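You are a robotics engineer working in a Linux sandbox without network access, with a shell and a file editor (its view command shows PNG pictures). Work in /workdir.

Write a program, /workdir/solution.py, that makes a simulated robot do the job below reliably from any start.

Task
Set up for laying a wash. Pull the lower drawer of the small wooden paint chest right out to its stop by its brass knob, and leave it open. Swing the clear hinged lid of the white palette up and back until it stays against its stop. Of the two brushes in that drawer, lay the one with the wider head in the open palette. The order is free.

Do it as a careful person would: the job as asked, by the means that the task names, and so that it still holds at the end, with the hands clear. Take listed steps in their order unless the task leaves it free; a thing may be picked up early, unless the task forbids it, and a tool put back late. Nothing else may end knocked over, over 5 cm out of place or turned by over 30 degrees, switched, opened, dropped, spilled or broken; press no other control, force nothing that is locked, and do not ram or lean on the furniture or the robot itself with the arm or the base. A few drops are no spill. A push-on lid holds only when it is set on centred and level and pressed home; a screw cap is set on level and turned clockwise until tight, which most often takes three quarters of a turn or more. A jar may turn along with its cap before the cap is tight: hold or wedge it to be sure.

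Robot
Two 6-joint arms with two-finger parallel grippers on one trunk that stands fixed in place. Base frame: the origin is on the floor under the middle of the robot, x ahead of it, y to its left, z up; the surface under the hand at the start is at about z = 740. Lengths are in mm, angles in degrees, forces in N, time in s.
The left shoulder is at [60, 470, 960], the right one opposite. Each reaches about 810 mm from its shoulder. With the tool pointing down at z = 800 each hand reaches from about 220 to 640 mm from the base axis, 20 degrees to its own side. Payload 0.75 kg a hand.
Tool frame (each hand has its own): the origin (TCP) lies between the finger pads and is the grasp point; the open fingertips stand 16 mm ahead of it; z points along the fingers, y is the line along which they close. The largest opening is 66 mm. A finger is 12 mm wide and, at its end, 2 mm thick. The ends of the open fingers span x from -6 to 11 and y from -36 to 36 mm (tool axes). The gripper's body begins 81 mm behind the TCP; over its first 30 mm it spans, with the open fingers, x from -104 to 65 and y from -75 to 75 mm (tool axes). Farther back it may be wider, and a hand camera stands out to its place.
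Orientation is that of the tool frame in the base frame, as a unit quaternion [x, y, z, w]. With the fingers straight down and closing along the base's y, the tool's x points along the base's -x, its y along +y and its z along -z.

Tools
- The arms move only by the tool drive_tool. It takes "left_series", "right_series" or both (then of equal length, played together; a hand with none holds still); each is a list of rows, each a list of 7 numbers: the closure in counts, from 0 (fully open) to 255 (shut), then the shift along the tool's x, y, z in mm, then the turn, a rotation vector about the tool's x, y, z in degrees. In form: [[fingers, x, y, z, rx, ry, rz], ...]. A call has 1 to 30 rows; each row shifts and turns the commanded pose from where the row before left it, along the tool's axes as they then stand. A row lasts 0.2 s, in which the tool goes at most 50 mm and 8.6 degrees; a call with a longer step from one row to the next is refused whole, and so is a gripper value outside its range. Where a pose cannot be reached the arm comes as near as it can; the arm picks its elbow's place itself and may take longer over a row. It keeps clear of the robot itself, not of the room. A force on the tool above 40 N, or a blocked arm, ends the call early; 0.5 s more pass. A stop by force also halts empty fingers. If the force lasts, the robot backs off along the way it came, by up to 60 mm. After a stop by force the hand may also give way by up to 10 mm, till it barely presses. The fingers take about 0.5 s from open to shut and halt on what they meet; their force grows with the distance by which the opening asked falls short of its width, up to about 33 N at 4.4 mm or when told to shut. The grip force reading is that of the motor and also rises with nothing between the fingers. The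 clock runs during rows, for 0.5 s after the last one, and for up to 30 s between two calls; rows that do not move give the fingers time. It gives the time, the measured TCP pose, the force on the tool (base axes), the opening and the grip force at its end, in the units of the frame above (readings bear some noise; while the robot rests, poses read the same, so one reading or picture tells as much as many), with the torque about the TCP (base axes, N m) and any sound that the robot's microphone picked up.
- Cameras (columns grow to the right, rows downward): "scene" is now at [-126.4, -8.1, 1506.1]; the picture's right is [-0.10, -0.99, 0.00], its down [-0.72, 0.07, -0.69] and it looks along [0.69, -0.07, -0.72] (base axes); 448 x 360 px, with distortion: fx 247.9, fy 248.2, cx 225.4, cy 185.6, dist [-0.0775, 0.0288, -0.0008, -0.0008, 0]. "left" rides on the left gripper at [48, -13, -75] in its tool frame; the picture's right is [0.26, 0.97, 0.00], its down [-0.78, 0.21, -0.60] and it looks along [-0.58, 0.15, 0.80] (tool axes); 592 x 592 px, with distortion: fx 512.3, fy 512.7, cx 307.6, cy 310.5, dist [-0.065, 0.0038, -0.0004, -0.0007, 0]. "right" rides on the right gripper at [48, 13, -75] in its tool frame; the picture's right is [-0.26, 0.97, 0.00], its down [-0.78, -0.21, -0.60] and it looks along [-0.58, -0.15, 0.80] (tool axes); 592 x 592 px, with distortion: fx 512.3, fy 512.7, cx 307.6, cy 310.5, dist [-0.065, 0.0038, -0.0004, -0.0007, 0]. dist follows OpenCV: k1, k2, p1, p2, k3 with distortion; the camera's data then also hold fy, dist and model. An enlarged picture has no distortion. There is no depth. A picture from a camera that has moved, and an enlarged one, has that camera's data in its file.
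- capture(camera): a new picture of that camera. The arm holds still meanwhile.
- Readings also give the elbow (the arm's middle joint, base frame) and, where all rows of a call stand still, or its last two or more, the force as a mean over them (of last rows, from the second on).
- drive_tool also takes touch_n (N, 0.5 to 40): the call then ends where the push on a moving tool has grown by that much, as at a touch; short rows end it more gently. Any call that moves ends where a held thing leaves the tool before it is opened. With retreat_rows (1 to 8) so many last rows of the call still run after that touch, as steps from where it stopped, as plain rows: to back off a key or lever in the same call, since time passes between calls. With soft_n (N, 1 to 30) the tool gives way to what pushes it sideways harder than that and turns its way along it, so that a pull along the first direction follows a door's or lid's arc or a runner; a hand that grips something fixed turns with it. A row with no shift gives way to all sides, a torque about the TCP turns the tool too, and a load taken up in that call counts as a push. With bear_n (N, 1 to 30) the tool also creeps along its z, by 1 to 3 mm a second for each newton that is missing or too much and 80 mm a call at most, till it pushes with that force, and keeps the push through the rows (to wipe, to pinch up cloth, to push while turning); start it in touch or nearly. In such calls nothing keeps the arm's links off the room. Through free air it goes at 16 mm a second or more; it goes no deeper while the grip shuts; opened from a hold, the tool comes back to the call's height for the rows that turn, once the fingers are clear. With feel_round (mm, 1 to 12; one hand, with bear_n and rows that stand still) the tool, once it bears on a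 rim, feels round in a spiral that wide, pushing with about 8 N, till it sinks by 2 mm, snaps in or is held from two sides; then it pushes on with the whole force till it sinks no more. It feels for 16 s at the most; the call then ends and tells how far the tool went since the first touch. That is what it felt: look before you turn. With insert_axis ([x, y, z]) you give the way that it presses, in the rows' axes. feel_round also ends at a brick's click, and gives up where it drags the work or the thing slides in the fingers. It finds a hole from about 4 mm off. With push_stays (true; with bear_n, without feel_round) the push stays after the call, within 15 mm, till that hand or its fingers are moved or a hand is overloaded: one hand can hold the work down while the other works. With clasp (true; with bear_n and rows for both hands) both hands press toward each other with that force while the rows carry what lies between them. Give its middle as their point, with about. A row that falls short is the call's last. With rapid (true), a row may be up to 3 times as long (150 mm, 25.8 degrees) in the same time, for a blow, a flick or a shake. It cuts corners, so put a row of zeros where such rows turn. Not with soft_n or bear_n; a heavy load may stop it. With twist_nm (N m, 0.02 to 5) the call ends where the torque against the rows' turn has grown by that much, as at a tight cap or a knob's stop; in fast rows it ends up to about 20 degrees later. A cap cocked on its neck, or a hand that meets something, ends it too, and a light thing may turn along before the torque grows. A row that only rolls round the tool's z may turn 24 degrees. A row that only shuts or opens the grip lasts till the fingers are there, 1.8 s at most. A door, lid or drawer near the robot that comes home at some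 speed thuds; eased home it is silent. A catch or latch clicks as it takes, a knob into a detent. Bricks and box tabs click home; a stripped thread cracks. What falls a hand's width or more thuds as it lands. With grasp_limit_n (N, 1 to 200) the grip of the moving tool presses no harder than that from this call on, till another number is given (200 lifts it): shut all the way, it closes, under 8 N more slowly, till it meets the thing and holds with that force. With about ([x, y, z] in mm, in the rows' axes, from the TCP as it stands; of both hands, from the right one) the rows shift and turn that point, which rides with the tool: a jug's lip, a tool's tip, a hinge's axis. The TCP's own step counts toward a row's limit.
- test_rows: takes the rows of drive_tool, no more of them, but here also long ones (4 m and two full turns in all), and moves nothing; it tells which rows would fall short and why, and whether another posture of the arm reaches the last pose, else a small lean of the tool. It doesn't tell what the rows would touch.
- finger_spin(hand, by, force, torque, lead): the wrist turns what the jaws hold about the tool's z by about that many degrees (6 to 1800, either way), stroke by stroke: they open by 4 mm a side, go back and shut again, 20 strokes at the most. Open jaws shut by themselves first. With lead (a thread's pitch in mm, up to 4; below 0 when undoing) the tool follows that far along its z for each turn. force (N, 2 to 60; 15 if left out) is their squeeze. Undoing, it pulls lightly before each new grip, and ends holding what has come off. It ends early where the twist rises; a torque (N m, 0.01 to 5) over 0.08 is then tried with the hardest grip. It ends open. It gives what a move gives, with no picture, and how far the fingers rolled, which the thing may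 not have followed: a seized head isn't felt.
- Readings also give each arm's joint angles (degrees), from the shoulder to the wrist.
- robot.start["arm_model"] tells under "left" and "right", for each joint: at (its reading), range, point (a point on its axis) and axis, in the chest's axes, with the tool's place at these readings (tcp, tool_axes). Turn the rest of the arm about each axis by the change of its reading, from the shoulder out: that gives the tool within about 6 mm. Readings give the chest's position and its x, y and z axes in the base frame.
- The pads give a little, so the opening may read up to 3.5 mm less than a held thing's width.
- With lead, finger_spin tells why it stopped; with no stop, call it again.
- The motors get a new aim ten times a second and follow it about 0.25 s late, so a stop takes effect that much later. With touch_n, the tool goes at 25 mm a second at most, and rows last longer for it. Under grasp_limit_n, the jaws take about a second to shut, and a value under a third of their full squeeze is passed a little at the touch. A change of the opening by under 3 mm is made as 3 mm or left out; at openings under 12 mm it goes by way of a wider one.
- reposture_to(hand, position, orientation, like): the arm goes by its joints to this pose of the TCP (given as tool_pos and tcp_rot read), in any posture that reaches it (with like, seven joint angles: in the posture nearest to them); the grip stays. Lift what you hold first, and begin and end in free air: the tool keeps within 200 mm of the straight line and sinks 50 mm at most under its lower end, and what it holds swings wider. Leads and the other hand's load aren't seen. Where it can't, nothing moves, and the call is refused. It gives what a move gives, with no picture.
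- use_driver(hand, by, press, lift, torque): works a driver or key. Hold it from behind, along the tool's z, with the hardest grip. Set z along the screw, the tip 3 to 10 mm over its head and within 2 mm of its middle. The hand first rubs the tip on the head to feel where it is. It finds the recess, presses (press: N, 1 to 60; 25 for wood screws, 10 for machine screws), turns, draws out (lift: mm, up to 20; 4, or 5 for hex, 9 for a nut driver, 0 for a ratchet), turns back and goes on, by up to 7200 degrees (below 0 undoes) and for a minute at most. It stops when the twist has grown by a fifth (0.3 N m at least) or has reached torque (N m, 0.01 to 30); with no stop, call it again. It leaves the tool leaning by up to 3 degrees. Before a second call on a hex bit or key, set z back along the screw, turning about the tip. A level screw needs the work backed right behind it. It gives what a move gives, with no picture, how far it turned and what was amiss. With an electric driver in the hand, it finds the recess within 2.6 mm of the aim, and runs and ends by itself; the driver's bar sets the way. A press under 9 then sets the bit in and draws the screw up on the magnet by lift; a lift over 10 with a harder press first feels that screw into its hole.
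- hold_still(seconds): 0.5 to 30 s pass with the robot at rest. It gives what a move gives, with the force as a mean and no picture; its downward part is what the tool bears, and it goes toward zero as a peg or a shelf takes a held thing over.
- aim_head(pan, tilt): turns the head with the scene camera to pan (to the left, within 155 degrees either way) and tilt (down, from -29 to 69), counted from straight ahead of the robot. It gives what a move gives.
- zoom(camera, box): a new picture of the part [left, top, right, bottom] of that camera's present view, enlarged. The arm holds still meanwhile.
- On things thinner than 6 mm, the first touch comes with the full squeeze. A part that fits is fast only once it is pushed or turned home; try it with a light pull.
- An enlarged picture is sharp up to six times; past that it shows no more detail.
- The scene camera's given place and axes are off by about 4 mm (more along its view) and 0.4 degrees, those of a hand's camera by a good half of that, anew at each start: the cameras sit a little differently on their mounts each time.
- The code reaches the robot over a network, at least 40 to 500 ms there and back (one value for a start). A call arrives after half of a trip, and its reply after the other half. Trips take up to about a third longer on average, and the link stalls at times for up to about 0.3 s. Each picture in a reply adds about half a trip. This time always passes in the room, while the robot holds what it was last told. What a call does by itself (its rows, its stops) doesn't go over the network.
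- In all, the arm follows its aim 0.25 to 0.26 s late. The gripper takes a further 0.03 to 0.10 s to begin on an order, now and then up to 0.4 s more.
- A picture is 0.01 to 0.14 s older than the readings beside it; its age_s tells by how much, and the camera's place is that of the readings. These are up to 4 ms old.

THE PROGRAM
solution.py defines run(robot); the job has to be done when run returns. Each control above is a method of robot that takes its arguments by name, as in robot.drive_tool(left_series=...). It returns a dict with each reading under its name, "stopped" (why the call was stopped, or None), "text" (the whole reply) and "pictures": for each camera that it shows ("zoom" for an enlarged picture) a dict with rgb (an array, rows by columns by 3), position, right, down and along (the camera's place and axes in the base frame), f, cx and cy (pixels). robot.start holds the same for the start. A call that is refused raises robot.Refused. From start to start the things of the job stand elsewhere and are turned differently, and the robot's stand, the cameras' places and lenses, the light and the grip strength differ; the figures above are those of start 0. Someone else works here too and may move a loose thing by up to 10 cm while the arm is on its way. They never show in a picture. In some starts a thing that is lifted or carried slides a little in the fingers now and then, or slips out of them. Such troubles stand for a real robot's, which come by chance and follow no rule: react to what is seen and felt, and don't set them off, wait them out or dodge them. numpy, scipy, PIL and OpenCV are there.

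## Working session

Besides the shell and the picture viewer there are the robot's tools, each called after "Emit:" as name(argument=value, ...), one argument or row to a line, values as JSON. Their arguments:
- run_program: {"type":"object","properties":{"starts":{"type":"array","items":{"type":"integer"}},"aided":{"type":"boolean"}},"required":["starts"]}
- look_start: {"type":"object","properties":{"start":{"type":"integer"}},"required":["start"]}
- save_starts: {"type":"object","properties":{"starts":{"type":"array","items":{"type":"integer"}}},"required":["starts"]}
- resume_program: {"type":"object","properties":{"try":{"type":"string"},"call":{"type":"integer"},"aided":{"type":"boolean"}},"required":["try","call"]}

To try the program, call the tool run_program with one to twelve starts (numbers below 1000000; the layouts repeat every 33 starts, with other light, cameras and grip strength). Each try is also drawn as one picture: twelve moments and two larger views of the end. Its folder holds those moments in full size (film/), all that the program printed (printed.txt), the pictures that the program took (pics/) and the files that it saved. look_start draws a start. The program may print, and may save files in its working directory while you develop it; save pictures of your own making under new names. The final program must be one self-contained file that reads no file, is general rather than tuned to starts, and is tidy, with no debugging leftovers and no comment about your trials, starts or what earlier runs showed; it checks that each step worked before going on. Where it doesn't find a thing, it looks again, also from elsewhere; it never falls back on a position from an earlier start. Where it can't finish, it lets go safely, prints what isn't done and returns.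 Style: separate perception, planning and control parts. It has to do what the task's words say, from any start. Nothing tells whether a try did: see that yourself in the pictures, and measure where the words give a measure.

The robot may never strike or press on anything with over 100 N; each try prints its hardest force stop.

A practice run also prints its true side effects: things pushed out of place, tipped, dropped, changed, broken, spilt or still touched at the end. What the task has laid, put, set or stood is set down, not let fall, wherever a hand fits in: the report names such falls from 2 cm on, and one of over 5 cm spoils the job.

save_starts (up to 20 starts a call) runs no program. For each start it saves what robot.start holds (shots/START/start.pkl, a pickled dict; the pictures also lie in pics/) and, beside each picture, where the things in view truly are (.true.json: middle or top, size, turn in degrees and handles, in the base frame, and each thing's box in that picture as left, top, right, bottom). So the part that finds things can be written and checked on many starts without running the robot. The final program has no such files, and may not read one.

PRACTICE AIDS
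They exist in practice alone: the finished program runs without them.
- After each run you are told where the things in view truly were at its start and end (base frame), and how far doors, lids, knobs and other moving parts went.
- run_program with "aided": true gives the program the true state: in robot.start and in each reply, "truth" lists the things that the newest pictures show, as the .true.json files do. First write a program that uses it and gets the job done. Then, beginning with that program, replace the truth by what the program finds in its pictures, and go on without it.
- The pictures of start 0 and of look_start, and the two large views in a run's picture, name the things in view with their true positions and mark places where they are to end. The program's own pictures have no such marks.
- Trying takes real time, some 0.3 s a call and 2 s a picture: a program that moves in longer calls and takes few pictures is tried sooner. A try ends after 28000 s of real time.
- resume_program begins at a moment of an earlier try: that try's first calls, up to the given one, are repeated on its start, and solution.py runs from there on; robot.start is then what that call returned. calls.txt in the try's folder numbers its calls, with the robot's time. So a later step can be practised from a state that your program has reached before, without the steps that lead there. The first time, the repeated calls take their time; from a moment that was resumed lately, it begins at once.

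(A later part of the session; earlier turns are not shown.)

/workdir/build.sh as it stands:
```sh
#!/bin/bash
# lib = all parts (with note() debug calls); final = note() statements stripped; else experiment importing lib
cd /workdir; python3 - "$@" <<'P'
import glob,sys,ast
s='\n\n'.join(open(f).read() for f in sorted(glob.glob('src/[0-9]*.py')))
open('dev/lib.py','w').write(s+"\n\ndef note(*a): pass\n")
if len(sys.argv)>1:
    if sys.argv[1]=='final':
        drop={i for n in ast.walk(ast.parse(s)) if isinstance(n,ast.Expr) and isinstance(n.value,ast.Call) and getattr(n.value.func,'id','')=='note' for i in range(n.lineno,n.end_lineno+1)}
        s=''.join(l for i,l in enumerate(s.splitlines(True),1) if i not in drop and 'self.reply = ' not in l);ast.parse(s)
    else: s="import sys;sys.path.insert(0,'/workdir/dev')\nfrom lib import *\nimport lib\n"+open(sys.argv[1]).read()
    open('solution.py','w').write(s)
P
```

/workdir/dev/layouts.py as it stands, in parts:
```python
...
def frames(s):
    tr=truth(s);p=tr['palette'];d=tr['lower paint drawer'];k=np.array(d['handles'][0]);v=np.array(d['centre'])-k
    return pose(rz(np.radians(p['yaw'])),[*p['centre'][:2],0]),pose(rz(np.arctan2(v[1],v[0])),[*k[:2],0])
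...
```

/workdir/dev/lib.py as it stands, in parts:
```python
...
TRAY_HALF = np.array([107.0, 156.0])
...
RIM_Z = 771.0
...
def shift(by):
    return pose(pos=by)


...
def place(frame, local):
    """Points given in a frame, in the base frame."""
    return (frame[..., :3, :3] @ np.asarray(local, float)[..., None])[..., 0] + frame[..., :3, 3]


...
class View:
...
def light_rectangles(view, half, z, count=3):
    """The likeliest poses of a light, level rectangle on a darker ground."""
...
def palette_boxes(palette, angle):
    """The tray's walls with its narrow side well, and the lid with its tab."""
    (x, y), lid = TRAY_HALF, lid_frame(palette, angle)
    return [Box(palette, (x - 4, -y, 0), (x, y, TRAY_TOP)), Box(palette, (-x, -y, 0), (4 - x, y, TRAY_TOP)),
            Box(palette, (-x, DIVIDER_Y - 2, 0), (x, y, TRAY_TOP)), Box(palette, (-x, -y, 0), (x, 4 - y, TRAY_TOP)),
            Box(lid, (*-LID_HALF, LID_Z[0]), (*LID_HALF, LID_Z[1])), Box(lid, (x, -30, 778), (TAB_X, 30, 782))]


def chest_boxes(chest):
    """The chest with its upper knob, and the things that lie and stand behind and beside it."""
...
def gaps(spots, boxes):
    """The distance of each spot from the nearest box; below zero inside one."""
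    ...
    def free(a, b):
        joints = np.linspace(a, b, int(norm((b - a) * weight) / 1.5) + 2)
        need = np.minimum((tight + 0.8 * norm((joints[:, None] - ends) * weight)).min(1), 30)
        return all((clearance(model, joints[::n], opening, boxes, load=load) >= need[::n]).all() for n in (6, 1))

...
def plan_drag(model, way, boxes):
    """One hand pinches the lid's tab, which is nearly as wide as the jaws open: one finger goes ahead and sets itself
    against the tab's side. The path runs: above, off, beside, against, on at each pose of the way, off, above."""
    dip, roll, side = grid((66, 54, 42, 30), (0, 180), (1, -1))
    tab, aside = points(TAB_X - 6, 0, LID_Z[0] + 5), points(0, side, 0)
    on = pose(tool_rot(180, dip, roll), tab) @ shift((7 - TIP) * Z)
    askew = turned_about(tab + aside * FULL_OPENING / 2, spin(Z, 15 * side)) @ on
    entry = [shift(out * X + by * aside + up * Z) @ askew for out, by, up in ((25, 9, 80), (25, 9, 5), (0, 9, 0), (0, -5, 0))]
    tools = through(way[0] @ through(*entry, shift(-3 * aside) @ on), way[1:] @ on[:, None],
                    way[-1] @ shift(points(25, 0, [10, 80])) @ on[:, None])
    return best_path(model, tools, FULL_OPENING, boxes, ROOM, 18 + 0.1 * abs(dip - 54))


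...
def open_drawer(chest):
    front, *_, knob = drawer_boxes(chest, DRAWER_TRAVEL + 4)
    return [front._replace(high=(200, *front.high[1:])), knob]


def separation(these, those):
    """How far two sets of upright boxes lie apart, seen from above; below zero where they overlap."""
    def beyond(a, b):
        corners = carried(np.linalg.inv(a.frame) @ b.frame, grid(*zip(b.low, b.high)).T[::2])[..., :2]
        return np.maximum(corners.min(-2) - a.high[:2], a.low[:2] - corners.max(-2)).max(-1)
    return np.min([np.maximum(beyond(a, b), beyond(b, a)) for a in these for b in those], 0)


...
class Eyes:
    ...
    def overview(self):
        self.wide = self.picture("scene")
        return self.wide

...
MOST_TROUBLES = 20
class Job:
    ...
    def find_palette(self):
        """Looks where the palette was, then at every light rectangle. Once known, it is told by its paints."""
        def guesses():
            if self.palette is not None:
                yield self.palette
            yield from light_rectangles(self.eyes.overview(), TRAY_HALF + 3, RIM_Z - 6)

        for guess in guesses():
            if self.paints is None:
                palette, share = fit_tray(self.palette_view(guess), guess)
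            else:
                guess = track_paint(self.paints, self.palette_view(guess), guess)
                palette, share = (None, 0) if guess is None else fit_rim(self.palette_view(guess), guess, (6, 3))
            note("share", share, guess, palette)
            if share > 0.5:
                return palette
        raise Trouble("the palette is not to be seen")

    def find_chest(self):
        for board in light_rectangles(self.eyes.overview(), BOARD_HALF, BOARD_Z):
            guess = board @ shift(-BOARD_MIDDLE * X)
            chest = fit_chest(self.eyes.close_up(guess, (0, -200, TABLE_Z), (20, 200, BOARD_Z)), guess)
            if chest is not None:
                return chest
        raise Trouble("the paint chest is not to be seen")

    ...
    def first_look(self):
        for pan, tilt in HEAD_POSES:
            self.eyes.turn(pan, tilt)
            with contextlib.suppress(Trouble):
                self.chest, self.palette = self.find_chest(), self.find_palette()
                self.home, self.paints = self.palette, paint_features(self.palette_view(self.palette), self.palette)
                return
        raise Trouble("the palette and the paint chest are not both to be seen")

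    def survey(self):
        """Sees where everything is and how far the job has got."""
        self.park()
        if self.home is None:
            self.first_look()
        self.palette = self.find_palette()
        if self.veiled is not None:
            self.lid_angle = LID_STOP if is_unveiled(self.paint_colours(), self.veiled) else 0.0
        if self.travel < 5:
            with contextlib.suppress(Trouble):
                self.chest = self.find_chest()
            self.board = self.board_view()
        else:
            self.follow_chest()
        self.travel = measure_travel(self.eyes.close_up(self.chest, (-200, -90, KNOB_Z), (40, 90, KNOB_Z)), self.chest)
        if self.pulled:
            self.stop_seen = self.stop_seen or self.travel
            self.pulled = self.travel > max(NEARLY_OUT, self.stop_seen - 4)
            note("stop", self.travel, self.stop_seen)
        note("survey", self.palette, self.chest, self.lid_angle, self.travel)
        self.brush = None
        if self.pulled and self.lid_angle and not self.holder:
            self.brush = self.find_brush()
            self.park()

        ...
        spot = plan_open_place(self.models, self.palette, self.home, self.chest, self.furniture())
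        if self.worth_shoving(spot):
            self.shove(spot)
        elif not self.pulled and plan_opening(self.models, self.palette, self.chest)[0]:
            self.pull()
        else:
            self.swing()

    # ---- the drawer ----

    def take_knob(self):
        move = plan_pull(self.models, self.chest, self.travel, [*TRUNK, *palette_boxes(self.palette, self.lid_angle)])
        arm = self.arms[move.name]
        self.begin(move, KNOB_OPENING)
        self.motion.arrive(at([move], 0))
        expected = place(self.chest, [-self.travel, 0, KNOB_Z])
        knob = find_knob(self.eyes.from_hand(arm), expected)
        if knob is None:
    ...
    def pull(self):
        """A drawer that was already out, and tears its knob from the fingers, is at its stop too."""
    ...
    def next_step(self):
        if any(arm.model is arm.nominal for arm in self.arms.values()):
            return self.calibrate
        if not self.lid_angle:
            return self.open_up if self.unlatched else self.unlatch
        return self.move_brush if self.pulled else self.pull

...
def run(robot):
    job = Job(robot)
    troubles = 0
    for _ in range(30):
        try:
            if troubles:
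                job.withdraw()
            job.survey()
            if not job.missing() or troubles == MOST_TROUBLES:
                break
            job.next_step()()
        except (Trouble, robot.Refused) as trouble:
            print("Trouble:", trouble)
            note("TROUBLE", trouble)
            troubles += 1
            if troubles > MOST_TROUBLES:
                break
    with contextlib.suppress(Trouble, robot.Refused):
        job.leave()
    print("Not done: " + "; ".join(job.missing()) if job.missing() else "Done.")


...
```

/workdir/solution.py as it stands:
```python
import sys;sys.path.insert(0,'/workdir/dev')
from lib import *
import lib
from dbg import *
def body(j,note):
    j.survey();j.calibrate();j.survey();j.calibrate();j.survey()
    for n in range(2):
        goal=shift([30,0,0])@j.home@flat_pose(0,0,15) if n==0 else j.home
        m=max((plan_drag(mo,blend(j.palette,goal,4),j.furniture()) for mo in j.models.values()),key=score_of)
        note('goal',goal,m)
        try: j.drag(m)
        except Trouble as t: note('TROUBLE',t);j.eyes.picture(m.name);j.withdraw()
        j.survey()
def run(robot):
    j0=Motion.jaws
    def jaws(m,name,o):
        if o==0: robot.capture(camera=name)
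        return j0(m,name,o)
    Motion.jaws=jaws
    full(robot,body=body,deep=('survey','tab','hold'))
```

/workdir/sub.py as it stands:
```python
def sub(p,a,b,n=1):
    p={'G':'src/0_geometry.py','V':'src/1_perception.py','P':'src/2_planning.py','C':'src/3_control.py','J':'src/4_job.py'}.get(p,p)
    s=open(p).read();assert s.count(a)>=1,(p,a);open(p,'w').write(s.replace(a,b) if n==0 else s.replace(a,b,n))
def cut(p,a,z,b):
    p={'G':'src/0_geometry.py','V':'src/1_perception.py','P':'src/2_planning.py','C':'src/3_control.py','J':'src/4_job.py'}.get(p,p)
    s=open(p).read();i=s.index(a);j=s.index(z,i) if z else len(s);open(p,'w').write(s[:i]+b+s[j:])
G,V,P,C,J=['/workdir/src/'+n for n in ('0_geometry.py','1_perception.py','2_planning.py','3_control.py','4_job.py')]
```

View /tmp/cmp079.png

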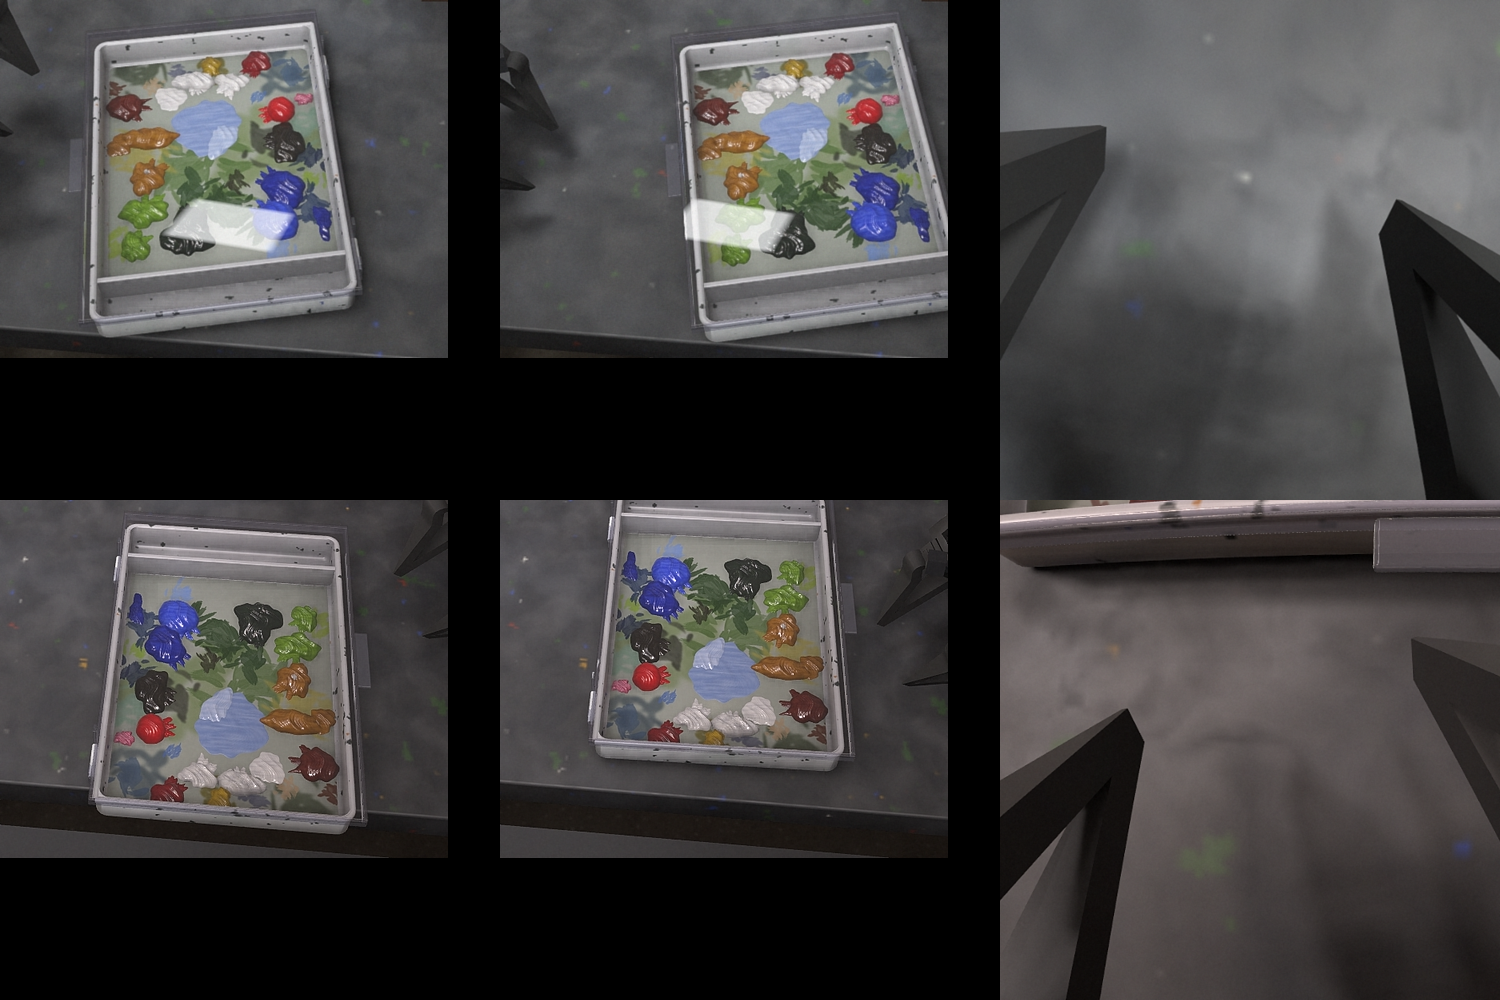

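```bash
cd /workdir && python3 - <<'P'
from sub import *
sub(P,'''    entry = [shift(out * X + by * aside + up * Z) @ askew for out, by, up in ((25, 9, 80), (25, 9, 5), (0, 9, 0), (0, -5, 0))]
''','''    entry = [shift(out * X + by * aside + up * Z) @ askew
             for out, by, up in ((25, 9, 80), (25, 9, 5), (0, 9, 0), (0, -5, 0))]
''')
sub(J,'''    # ---- the drawer ----
''','''    def work_on_lid(self):
        """Where the lid cannot be opened, at least the drawer is pulled, if its way is free."""
        try:
            (self.open_up if self.unlatched else self.unlatch)()
        except Impasse:
            if self.pulled or separation(palette_boxes(self.palette, 0), open_drawer(self.chest)) < 0:
                raise
            self.pull()

    # ---- the drawer ----
''')
sub(J,'''            return self.open_up if self.unlatched else self.unlatch
        return self.move''','''            return self.work_on_lid
        return self.move''')
sub(J,'''            if troubles > MOST_TROUBLES:
''','''            if troubles > MOST_TROUBLES or isinstance(trouble, Impasse):
''')
P
./build.sh final && awk 'length>120' solution.py | wc -l; grep -n "note(\|self.reply" solution.py; python3 -m pyflakes solution.py 2>&1 | head; cat dev/t_all.py; cat src/1_perception.py | sed -n 1,200p
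```

```text
0
python3.13: No module named pyflakes
from lib import *
from layouts import frames
import sys,time,os,pickle
S=pickle.load(open('/workdir/dev/models.pkl','rb'))
F=float(os.environ.get("F",20));K=int(os.environ.get("K",4));K0=int(os.environ.get("K0",0))
sc=lambda mv:' '.join('%s%.0f'%(m.name[0],m.score) for m in mv)
rel=lambda a,b:'(%4.0f %4.0f %3.0f)'%(*(a-b)[:2,3],wrap(yaw_of(a)-yaw_of(b)))
def scene(s,k):
    ms,dp,dy,dc=S[(5*s+k)%len(S)];p,c=frames(s)
    return ms,shift(dp)@p@flat_pose(0,0,dy),shift(dc)@c
def one(a):
    s,k=a;ms,p,c=scene(s,k);B=furniture(c,0);t=time.time()
    o='%2d/%d %4.0f %4.0f %4.0f '%(s,k,*p[:2,3],yaw_of(p))
    try:
        e=plan_open_place(ms,p,p,c,B);o+='end'+rel(e,p)
        y=plan_pry_place(ms,p,e,c,B,F);o+=' pry'+rel(y,p)
        e=plan_open_place(ms,y,p,c,B);o+=' end'+rel(e,p)+' d%.0f room%.0f'%(apart(e,p)[0],room_to_open(e,c))
        o+=' | pry '+sc(plan_pry(ms,y,B,F))+(lambda r:' %s '%('DRAWER1' if r[0] else 'lid1')+sc(r[1]))(plan_opening(ms,e,c))
        for a,b in ((p,y),(y,e)):
            if sum(apart(a,b))>1:o+=' shove '+sc(plan_shove(ms,a,b,B))
    except Trouble as x: o+=' FAIL '+str(x)
    return o+' %.0fs'%(time.time()-t)
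if __name__=='__main__':
    from multiprocessing import Pool
    for r in Pool(2).imap(one,[(s,k) for s in [int(a) for a in sys.argv[1:]] or range(33) for k in range(K0,K0+K)]): print(r,flush=True)
# ======================================================================================
# Perception: from pictures to poses
# ======================================================================================


class View:
    """One picture with its camera."""

    def __init__(self, picture):
        u, _, vt = np.linalg.svd(np.array([picture[k] for k in ("right", "down", "along")], float).T)
        self.rgb = np.ascontiguousarray(picture["rgb"], np.uint8)
        self.pose = pose(u @ vt, picture["position"])
        self.focal = np.array([picture["f"], picture.get("fy") or picture["f"]], float)
        self.centre = np.array([picture["cx"], picture["cy"]], float)
        self.size = np.array(self.rgb.shape[1::-1])
        self.dist = np.zeros(5) if picture.get("dist") is None else np.array(picture["dist"], float)

    @property
    def position(self):
        return self.pose[:3, 3]

    def _distort(self, xy):
        k1, k2, p1, p2 = self.dist[:4]
        x, y = xy[..., 0], xy[..., 1]
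        r = np.minimum(x * x + y * y, 2.5)
        gain = 1 + k1 * r + k2 * r * r
        return np.stack([x * gain + 2 * p1 * x * y + p2 * (r + 2 * x * x),
                         y * gain + 2 * p2 * x * y + p1 * (r + 2 * y * y)], -1)

    def pixels(self, spots):
        local = (spots - self.position) @ self.pose[:3, :3]
        xy = np.clip(local[..., :2] / np.maximum(local[..., 2:], 1.0), -5, 5)
        return self._distort(xy) * self.focal + self.centre

    def rays(self, pixels):
        seen = (np.asarray(pixels, float) - self.centre) / self.focal
        xy = seen
        for _ in range(6):
            xy = xy + seen - self._distort(xy)
        return unit(points(xy[..., 0], xy[..., 1], 1.0) @ self.pose[:3, :3].T)

    def colours(self, spots):
        """The colours seen at a two-dimensional array of places; NaN outside the picture."""
        uv = self.pixels(spots).astype(np.float32)
        return cv2.remap(self.rgb.astype(np.float32), uv[..., 0], uv[..., 1], cv2.INTER_LINEAR,
                         borderValue=(np.nan,) * 3)

    def box_around(self, spots):
        """A part of the picture, of the picture's own shape, that holds these places."""
        uv = self.pixels(spots).reshape(-1, 2)
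        half = self.size / 2 * np.clip((np.ptp(uv, axis=0) / self.size).max(), 1 / 6, 1)
        middle = np.clip((uv.min(0) + uv.max(0)) / 2, half, self.size - half)
        return [float(v) for v in (*(middle - half), *(middle + half))]


def at_height(origin, rays, z):
    return origin + rays * (z - origin[2]) / rays[..., 2:]


def lightness(rgb):
    return np.log(rgb.min(-1) + 15.0)


def light_rectangles(view, half, z, count=3):
    """The likeliest poses of a light, level rectangle on a darker ground."""
    step, radius = 5.0, 130
    gaze = yaw_of(view.pose) + 90
    middle = place(flat_pose(0, 0, gaze), 600 * X)
    ticks = np.arange(-radius, radius + 1) * step
    cells = np.rint(half / step).astype(int)
    found = []
    for yaw in gaze + np.arange(-90, 90, 3.0):
        frame = flat_pose(middle[0], middle[1], yaw)
        top = np.log(view.colours(place(frame, points(ticks[:, None], ticks, z))).mean(-1) + 15)
        sides = []
        for axis, sign in itertools.product((0, 1), (1, -1)):
            slope = np.nan_to_num(ndimage.gaussian_filter1d(top, 1.3, axis, order=1))
            edge = ndimage.uniform_filter1d(np.clip(sign * slope, -0.02, 0.08), 2 * cells[1 - axis], 1 - axis)
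            sides.append(np.roll(ndimage.maximum_filter1d(edge, 3, axis), sign * cells[axis], axis))
        score = ndimage.gaussian_filter(np.sum(sides, 0), 1.0)
        i, j = np.unravel_index(score.argmax(), score.shape)
        found.append((score[i, j], frame @ flat_pose(ticks[i], ticks[j], 0)))
    best = []
    for _, frame in sorted(found, key=lambda item: -item[0]):
        if all(apart(frame, other)[0] > 40 or apart(frame, other)[1] > 8 for other in best):
            best.append(frame)
    return best[:count]


# ---- the palette ----

RimMarks = namedtuple("RimMarks", "origin rays normals")
RIM_STRETCHES = 88


def mark_rim(view, palette, search):
    """Sight lines to the bright bead of the tray's rim, near where this pose puts it."""
    across = np.arange(-search - 5, search + 5.1, 0.25)
    spots, normals = [], []
    for normal in (X, -X, Y, -Y):
        along = np.cross(Z, normal)
        out, length = abs(normal[:2]) @ RIM_HALF, abs(along[:2]) @ RIM_HALF
        count = int(length // 10 - 1.5) * 2
        stations = (np.arange(count * 5) - count * 2.5 + 0.5) * 2
        strip = place(palette, RIM_Z * Z + stations[:, None, None] * along + (out + across)[:, None] * normal)
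        profiles = np.median(lightness(view.colours(strip)).reshape(count, 5, -1), 1)
        slope = np.nan_to_num(ndimage.gaussian_filter1d(profiles, 2.5, order=1)) * 4
        rise, fall = np.maximum(slope, 0), np.maximum(-slope, 0)
        ridge = np.max([np.sqrt(np.roll(rise, k, 1) * np.roll(fall, -k, 1)) for k in range(7, 12)], 0)
        ridge = ndimage.gaussian_filter1d(ridge, 1.5) * (abs(across) <= search)
        for i in np.flatnonzero(ridge.max(1) > 0.025):
            spots.append(strip[5 * i + 2, ridge[i].argmax()])
            normals.append(normal[:2])
    return RimMarks(view.position, np.reshape(spots, (-1, 3)) - view.position, np.reshape(normals, (-1, 2)))


def rim_misses(marks, palette):
    origin = place(np.linalg.inv(palette), marks.origin)
    spots = at_height(origin, marks.rays @ palette[:3, :3], RIM_Z)
    return (spots[:, :2] * marks.normals).sum(1) - abs(marks.normals) @ RIM_HALF


def fit_rim(view, guess, searches=(16, 6, 3)):
    """The level pose of the tray near a guess, and the share of its rim that bears it out."""
    def moved(x):
        return shift(x[3] * unit(place(guess, RIM_Z * Z) - view.position)) @ guess @ flat_pose(*x[:3])

    x = np.zeros(4)
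    for search in searches:
        marks = mark_rim(view, moved(x), search)
        x = least_squares(lambda x: np.r_[rim_misses(marks, moved(x)), x * [0.002, 0.002, 0.002, 0.05]],
                          x, loss="cauchy", f_scale=search / 8).x
    return guess @ flat_pose(*x[:3]), (abs(rim_misses(marks, moved(x))) < 1.2).sum() / RIM_STRETCHES


def paint_at(view, frame, ys, z):
    """How much the colour varies along some strips across the tray."""
    rgb = np.log(view.colours(place(frame, points(np.arange(-80, 81, 2.0), ys[:, None], z))) + 15)
    return np.nan_to_num((rgb - rgb.mean(-1, keepdims=True)).std(1)).mean()


def face_tab(view, palette):
    """The tray's pose turned so that x points at the tab: the empty brush well then lies toward +y."""
    well = np.arange(DIVIDER_Y + 5, RIM_HALF[1] - 5, 2.0)
    return min((palette, palette @ flat_pose(0, 0, 180)),
               key=lambda frame: sum(paint_at(view, frame, well, z) for z in (TABLE_Z + 5, RIM_Z)))


def fit_tray(view, guess):
    """As fit_rim, for a rough guess. The divider looks like an end of the rim, but beyond a true end it is dark."""
    def light_beyond(frame):
        x, y = grid(np.arange(-90, 91, 4), TRAY_HALF[1] + np.arange(4, 21, 2))
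        strips = [place(frame, points(x, end * y, [[TABLE_Z], [RIM_Z]])) for end in (1, -1)]
        return sum(np.nan_to_num(view.colours(strip), nan=128).mean((1, 2)).min() for strip in strips)

    shifted = fit_rim(view, guess)[0] @ shift(points(0, np.arange(-32, 33, 8), 0))
    palette, share = fit_rim(view, min(shifted, key=light_beyond))
    return face_tab(view, palette), share


def vividness(view, palette):
    """How strong the colour is at each place on the tray's floor."""
    spots = place(palette, points(np.arange(-80, 81.0), np.arange(-125, 100.0)[:, None], TRAY_FLOOR + 2))
    return np.log(cv2.GaussianBlur(np.nan_to_num(view.colours(spots)), (0, 0), 3) + 15).std(-1)


def is_unveiled(now, veiled):
    """Whether most of the paints are more vivid than they were under the shut lid."""
    paints = veiled > np.percentile(veiled, 60)
    note("clear", 0.1 * np.median(now[paints] / veiled[paints]) * 1000)
    return np.median(now[paints] / veiled[paints]) > 1.08


def paint_features(view, palette):
    spots = points(np.arange(-160, 160, 0.7)[:, None], np.arange(-210, 210, 0.7), TABLE_Z + 6)
    grey = np.nan_to_num(view.colours(place(palette, spots))).mean(-1).astype(np.uint8)
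    keys, codes = cv2.SIFT_create(contrastThreshold=0.015).detectAndCompute(grey, None)
    return np.array([spots[round(k.pt[1]), round(k.pt[0])] for k in keys]), codes


def match_paint(reference, view, palette):
    """Places on the tray's floor (palette frame) and the hand camera's sight lines to them, or None."""
    spots, codes = paint_features(view, palette)
    if len(spots) < 20:
        return None
    pairs = {a.trainIdx: a.queryIdx for a, b in cv2.BFMatcher().knnMatch(reference[1], codes, 2)
             if a.distance < 0.8 * b.distance}
    if len(pairs) < 20:
        return None
    known, seen = reference[0][list(pairs.values())], spots[list(pairs)]
    agree = cv2.findHomography(known[:, :2], seen[:, :2], cv2.RANSAC, 4.0)[1].ravel() > 0
    if agree.sum() < 20:
        return None
    return known[agree], place(palette, seen[agree]) - view.position


def track_paint(reference, view, palette):
    """The tray's pose from the paints on its floor, or None where too few of them show."""
    match = match_paint(reference, view, palette)
    if match is None:
```

```bash
cd /workdir && python3 - <<'P'
from sub import *
sub(J,'''        """Looks where the palette was, then at every light rectangle. Once known, it is told by its paints."""
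        def guesses():
            if self.palette is not None:
                yield self.palette
            yield from light_rectangles(self.eyes.overview(), TRAY_HALF + 3, RIM_Z - 6)
''','''        """Looks where the palette was, then at every light rectangle off the chest. Once known, its paints tell it."""
        def guesses():
            if self.palette is not None:
                yield self.palette
            for frame in light_rectangles(self.eyes.overview(), TRAY_HALF + 3, RIM_Z - 6):
                if gaps(place(frame, [RIM_Z * Z]), chest_boxes(self.chest)).min() > 0:
                    yield frame
''')
sub(J,'''                self.chest, self.palette = self.find_chest(), self.find_palette()
''','''                self.chest = self.find_chest()
                self.palette = self.find_palette()
''')
P
./build.sh final && awk 'length>120' solution.py; cd dev && cat > t_off.py <<'P'
from lib import *
from layouts import frames
for s in range(33):
    p,c=frames(s);print(s,round(float(gaps(place(p,[RIM_Z*Z]),chest_boxes(c)).min())),end='; ')
P
python3 t_off.py; (time K=2 python3 t_all.py) 2>&1 | cut -c1-200
```

```text
0 284; 1 259; 2 333; 3 283; 4 361; 5 226; 6 308; 7 324; 8 165; 9 238; 10 283; 11 265; 12 277; 13 264; 14 264; 15 310; 16 288; 17 348; 18 209; 19 252; 20 327; 21 260; 22 284; 23 220; 24 320; 25 251; 26 289; 27 270; 28 320; 29 252; 30 298; 31 222; 32 274;  0/0  444  -76  174 end( -40   16 -16) pry( -40   16 -16) end( -40   16 -16) d43 room7 | pry l23 r23 DRAWER1 r17 r17 shove l23 r23 3s
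 0/1  445  -81  175 end( -40   16 -16) pry( -40   16 -16) end( -40   16 -16) d43 room8 | pry l24 r23 DRAWER1 r15 r17 shove l21 r23 3s
 1/0  415  104  -55 end(  16    0   0) pry(   0    0   0) end(  16    0   0) d16 room20 | pry r22 l23 lid1 r28 r19 shove r24 l23 3s
 1/1  419  101  -55 end(  12    0   0) pry(   0    0   0) end(  12    0   0) d12 room20 | pry r22 l23 lid1 r27 r18 shove r24 l23 3s
 2/0  399  109 -172 end(   0    0   0) pry(   0    0  12) end(   0    0  12) d0 room62 | pry r23 l23 lid1 r26 l18 shove r23 l23 3s
 2/1  389  113 -172 end(   0    0   0) pry(   0    0  12) end(   0    0  12) d0 room52 | pry r23 l23 lid1 r26 l17 shove r23 l23 4s
 3/0  388  185 -112 end(   0    0   0) pry(   0    0 -12) end(   0    0 -12) d0 room15 | pry r21 l21 lid1 r27 r18 l37 shove r12 l21 4s
 3/1  393  180 -113 end(   0    0   0) pry(   0    0 -12) end(   0    0 -12) d0 room19 | pry r21 l21 lid1 r27 r18 l37 shove r12 l21 4s
 4/0  333   19 -178 end(   0    0   0) pry(  35    0  24) end(  35    0  24) d35 room20 | pry r23 l23 lid1 r27 r26 l39 shove r-6 l23 44s
 4/1  345   21 -179 end(   0    0   0) pry(  35    0  24) end(  35    0  24) d35 room33 | pry r23 l23 lid1 r26 r26 l40 shove r4 l23 26s
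 5/0  394  211  -65 end(   0    0 -14) pry(   0    0   0) end(   0    0 -14) d0 room25 | pry r22 l23 lid1 r22 r24 l38 shove r17 l18 5s
 5/1  398  221  -65 end(   0    0 -12) pry(   0    0   0) end(   0    0 -12) d0 room23 | pry r22 l23 lid1 r25 r24 l39 shove r20 l18 5s
 6/0  291  364  107  FAIL the palette has no room to stand open beside the open drawer within 5 cm of its place 0s
 6/1  297  367  107  FAIL the palette has no room to stand open beside the open drawer within 5 cm of its place 1s
 7/0  405  183   90 end(   0    0   0) pry(   0  -35  24) end(   0  -35  24) d35 room36 | pry l21 r25 lid1 r26 l30 r40 shove l20 r6 11s
 7/1  399  177   90 end(   0    0   0) pry(   0    0 -36) end(   4   16 -16) d16 room20 | pry l22 r20 lid1 r26 l31 shove l5 shove l5 13s
 8/0  466  -11 -174  FAIL the palette has no room to stand open beside the open drawer within 5 cm of its place 1s
 8/1  477  -14 -174  FAIL the palette has no room to stand open beside the open drawer within 5 cm of its place 1s
 9/0  411   31  106 end( -24   36  14) pry(   0    0   0) end( -24   36  14) d43 room2 | pry l21 r23 lid1 r24 l25 r40 shove l23 r23 3s
 9/1  407   30  107 end( -24   36  16) pry(   0    0   0) end( -24   36  16) d43 room3 | pry l21 r23 lid1 r24 l24 r40 shove l23 r23 3s
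10/0  452   -1  -70 end(  -4   20   0) pry(   0    0   0) end(  -4   20   0) d20 room20 | pry r22 l19 lid1 r21 r21 shove r21 l19 2s
10/1  440    2  -70 end(  -8   20   0) pry(   0    0   0) end(  -8   20   0) d22 room20 | pry r23 l19 lid1 r23 r22 shove r21 l19 2s
11/0  514  202  -87 end(   0    0   0) pry(   0    0  12) end(   0    0  12) d0 room82 | pry r20 l19 lid1 r21 r18 l25 shove r17 l15 4s
11/1  509  206  -87 end(   0    0   0) pry(   0    0   0) end(   0    0   0) d0 room98 | pry r16 l15 lid1 r22 r13 l17 4s
12/0  391  139 -161 end(   0    0   0) pry(   0    0   0) end(   0    0   0) d0 room55 | pry r23 l23 lid1 r27 l18 2s
12/1  397  149 -161 end(   0    0   0) pry(   0    0   0) end(   0    0   0) d0 room62 | pry r23 l23 lid1 r27 l18 2s
13/0  399  100   32 end(  12   24 -18) pry(   0    0   0) end(  12   24 -18) d27 room20 | pry l21 r23 lid1 r27 r16 shove l23 r23 2s
13/1  393  104   32 end(   8   32 -22) pry(   0    0   0) end(   8   32 -22) d33 room21 | pry l21 r24 lid1 r27 r24 shove l23 r23 2s
14/0  416  100   28 end(   0    0 -10) pry(   0    0   0) end(   0    0 -10) d0 room20 | pry l21 r24 lid1 r28 r16 shove l23 r23 2s
14/1  409   90   27 end(   8    0  -8) pry(   0    0   0) end(   8    0  -8) d8 room20 | pry l21 r23 lid1 r28 l24 r39 shove l23 r23 3s
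15/0  406  229 -128 end(   0    0   0) pry(   0    0   0) end(   0    0   0) d0 room33 | pry r21 l23 lid1 r26 r17 l41 3s
15/1  413  221 -128 end(   0    0   0) pry(   0    0   0) end(   0    0   0) d0 room40 | pry r21 l23 lid1 r26 r16 l37 3s
16/0  405   37 -110 end( -16   20   0) pry(   0    0   0) end( -16   20   0) d26 room20 | pry r21 l22 lid1 r26 r28 l37 shove r21 l21 5s
16/1  399   29 -110 end(  -4   24 -14) pry(   0    0   0) end(  -4   24 -14) d24 room21 | pry r21 l22 lid1 r27 r24 l41 shove r22 l21 4s
17/0  380   50  -93 end(   0    0   0) pry(  35    0  24) end(  35    0  24) d35 room25 | pry r23 l23 lid1 r28 r14 shove r4 16s
17/1  380   44  -92 end(   0    0   0) pry(  35    0  24) end(  35    0  24) d35 room23 | pry r23 l23 lid1 r28 r14 shove r4 16s
18/0  477   77 -173 end(   0    0   0) pry(   0    0   0) end(   0    0   0) d0 room35 | pry r23 l21 lid1 r28 l20 2s
18/1  478   76 -172 end(   0    0   0) pry(   0    0   0) end(   0    0   0) d0 room35 | pry r23 l21 lid1 r28 l20 2s
19/0  453    9   27 end( -12   16   0) pry(   0    0   0) end( -12   16   0) d20 room21 | pry l21 r23 lid1 r27 l24 shove l23 r23 3s
19/1  455   19   27 end(  -8   16   0) pry(   0    0   0) end(  -8   16   0) d18 room20 | pry l21 r23 lid1 r27 l24 shove l23 r23 3s
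20/0  445  181   -2 end(   0    0   0) pry(   0    0  36) end(   0    0  22) d0 room46 | pry l21 r24 lid1 r23 l25 r39 shove l22 r24 shove l23 r24 8s
20/1  444  181   -2 end(   0    0   0) pry(   0    0  24) end(   0    0  24) d0 room42 | pry l19 r24 lid1 r23 l26 r39 shove l21 r24 4s
21/0  366  -29   12 end(  -8    0 -12) pry(   0    0  12) end(  -8    0 -12) d8 room3 | pry l21 r22 lid1 r27 l19 shove l23 r21 shove l23 r14 4s
21/1  381  -28   12 end( -12    4 -12) pry(   0    0  12) end( -12    4 -12) d13 room13 | pry l21 r23 lid1 r27 l19 shove l23 r21 shove l23 r18 4s
22/0  396   18 -140 end( -16   36  20) pry(   0    0   0) end( -16   36  20) d39 room7 | pry r22 l22 lid1 r26 r24 l41 shove r23 l22 4s
22/1  392   23 -140 end( -12   40  20) pry(   0    0   0) end( -12   40  20) d42 room7 | pry r22 l22 lid1 r26 r25 l41 shove r23 l21 4s
23/0  421   -7  -10 end(   0   40 -24) pry(   0   40 -24) end(   0   40 -24) d40 room7 | pry r21 l23 lid1 r27 r21 shove r22 l22 2s
23/1  408   -7  -11 end( -40    8   6) pry(   0    0 -12) end(   4   40 -24) d40 room-2 | pry r21 l23 lid1 r27 r21 shove r23 l23 shove r22 l23 4s
24/0  404  152 -107 end(   0    0   0) pry(   0    0 -12) end(   0    0 -12) d0 room32 | pry r21 l21 lid1 r27 r20 l41 shove r5 10s
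24/1  405  147 -106 end(   0    0   0) pry(   0    0 -12) end(   0    0 -12) d0 room34 | pry r21 l21 lid1 r27 r20 l41 shove r5 10s
25/0  425   18   27 end( -40    0 -24) pry(   0    0   0) end( -40    0 -24) d40 room20 | pry l21 r23 lid1 r26 l19 shove l23 r22 2s
25/1  429   15   27 end( -32   -8 -22) pry(   0    0   0) end( -32   -8 -22) d33 room20 | pry l21 r23 lid1 r24 l19 shove l23 r23 2s
26/0  401  -37  -90 end( -24   16 -14) pry( -24   16 -14) end( -24   16 -14) d29 room16 | pry r21 l16 lid1 r26 r30 l39 shove r19 l14 6s
26/1  391  -33  -90 end( -36    0   0) pry(   0    0  24) end(  16   36  22) d39 room14 | pry r22 l23 lid1 r26 r23 shove r4 shove r21 l23 19s
27/0  399  212 -141 end(   0    0   0) pry(   0    0   0) end(   0    0   0) d0 room34 | pry r19 l23 lid1 r27 r14 l41 3s
27/1  404  207 -142 end(   0    0   0) pry(   0    0   0) end(   0    0   0) d0 room39 | pry r18 l23 lid1 r27 r14 l41 4s
28/0  404  170  174 end(   0    0   0) pry(   0    0  24) end(   0    0  24) d0 room65 | pry r22 l23 lid1 r26 l18 shove r19 l23 4s
28/1  416  172  173 end(   0    0   0) pry(   0    0  24) end(   0    0  24) d0 room71 | pry r22 l23 lid1 r25 l21 shove r21 l23 5s
29/0  473  152  -65 end(   0    0   0) pry(   0    0   0) end(   0    0   0) d0 room58 | pry r22 l23 lid1 r27 r26 l15 3s
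29/1  477  162  -65 end(   0    0   0) pry(   0    0   0) end(   0    0   0) d0 room59 | pry r22 l23 lid1 r25 r25 l18 3s
30/0  408   70    3 end(   0    0  -8) pry(   0    0  12) end(   0    0  12) d0 room17 | pry l18 r23 lid1 r26 r16 shove l23 r23 4s
30/1  414   73    3 end(   0    0 -10) pry(   0    0  12) end(   0    0  12) d0 room19 | pry l18 r23 lid1 r25 r16 shove l23 r23 4s
31/0  555  161  -62 end(   0    0   0) pry(   0    0   0) end(   0    0   0) d0 room29 | pry r21 l19 lid1 r22 l13 2s
31/1  549  155  -62 end(   0    0   0) pry(   0    0   0) end(   0    0   0) d0 room26 | pry r21 l20 lid1 r22 r27 l27 2s
32/0  445  138   83 end(   0   16  12) pry(   0    0  36) end(  -4    8  20) d9 room20 | pry l21 r24 lid1 r26 l15 shove l14 r19 shove l22 r24 7s
32/1  456  135   83 end(   0    8  14) pry(   0    0  36) end(  -8    0  22) d8 room21 | pry l21 r24 lid1 r26 l31 r39 shove l12 r23 shove l22 r24 8s

real	2m57.814s
user	5m47.234s
sys	0m3.553s
```

```bash
cd /workdir && ./build.sh final && cp solution.py bak/solution_ctx9a.py && mkdir -p bak/ctx9a && cp src/*.py bak/ctx9a/; head -12 solution.py
```

```text
"""Set up for laying a wash: open the palette and the lower drawer, lay the wide brush in the palette.

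The parts are geometry, perception, planning, control and the job itself.
Lengths are in mm, angles in degrees, forces in N; poses are 4 x 4 matrices in the base frame.
"""
import contextlib
import itertools
from collections import namedtuple

import cv2
import numpy as np
from scipy import ndimage
```

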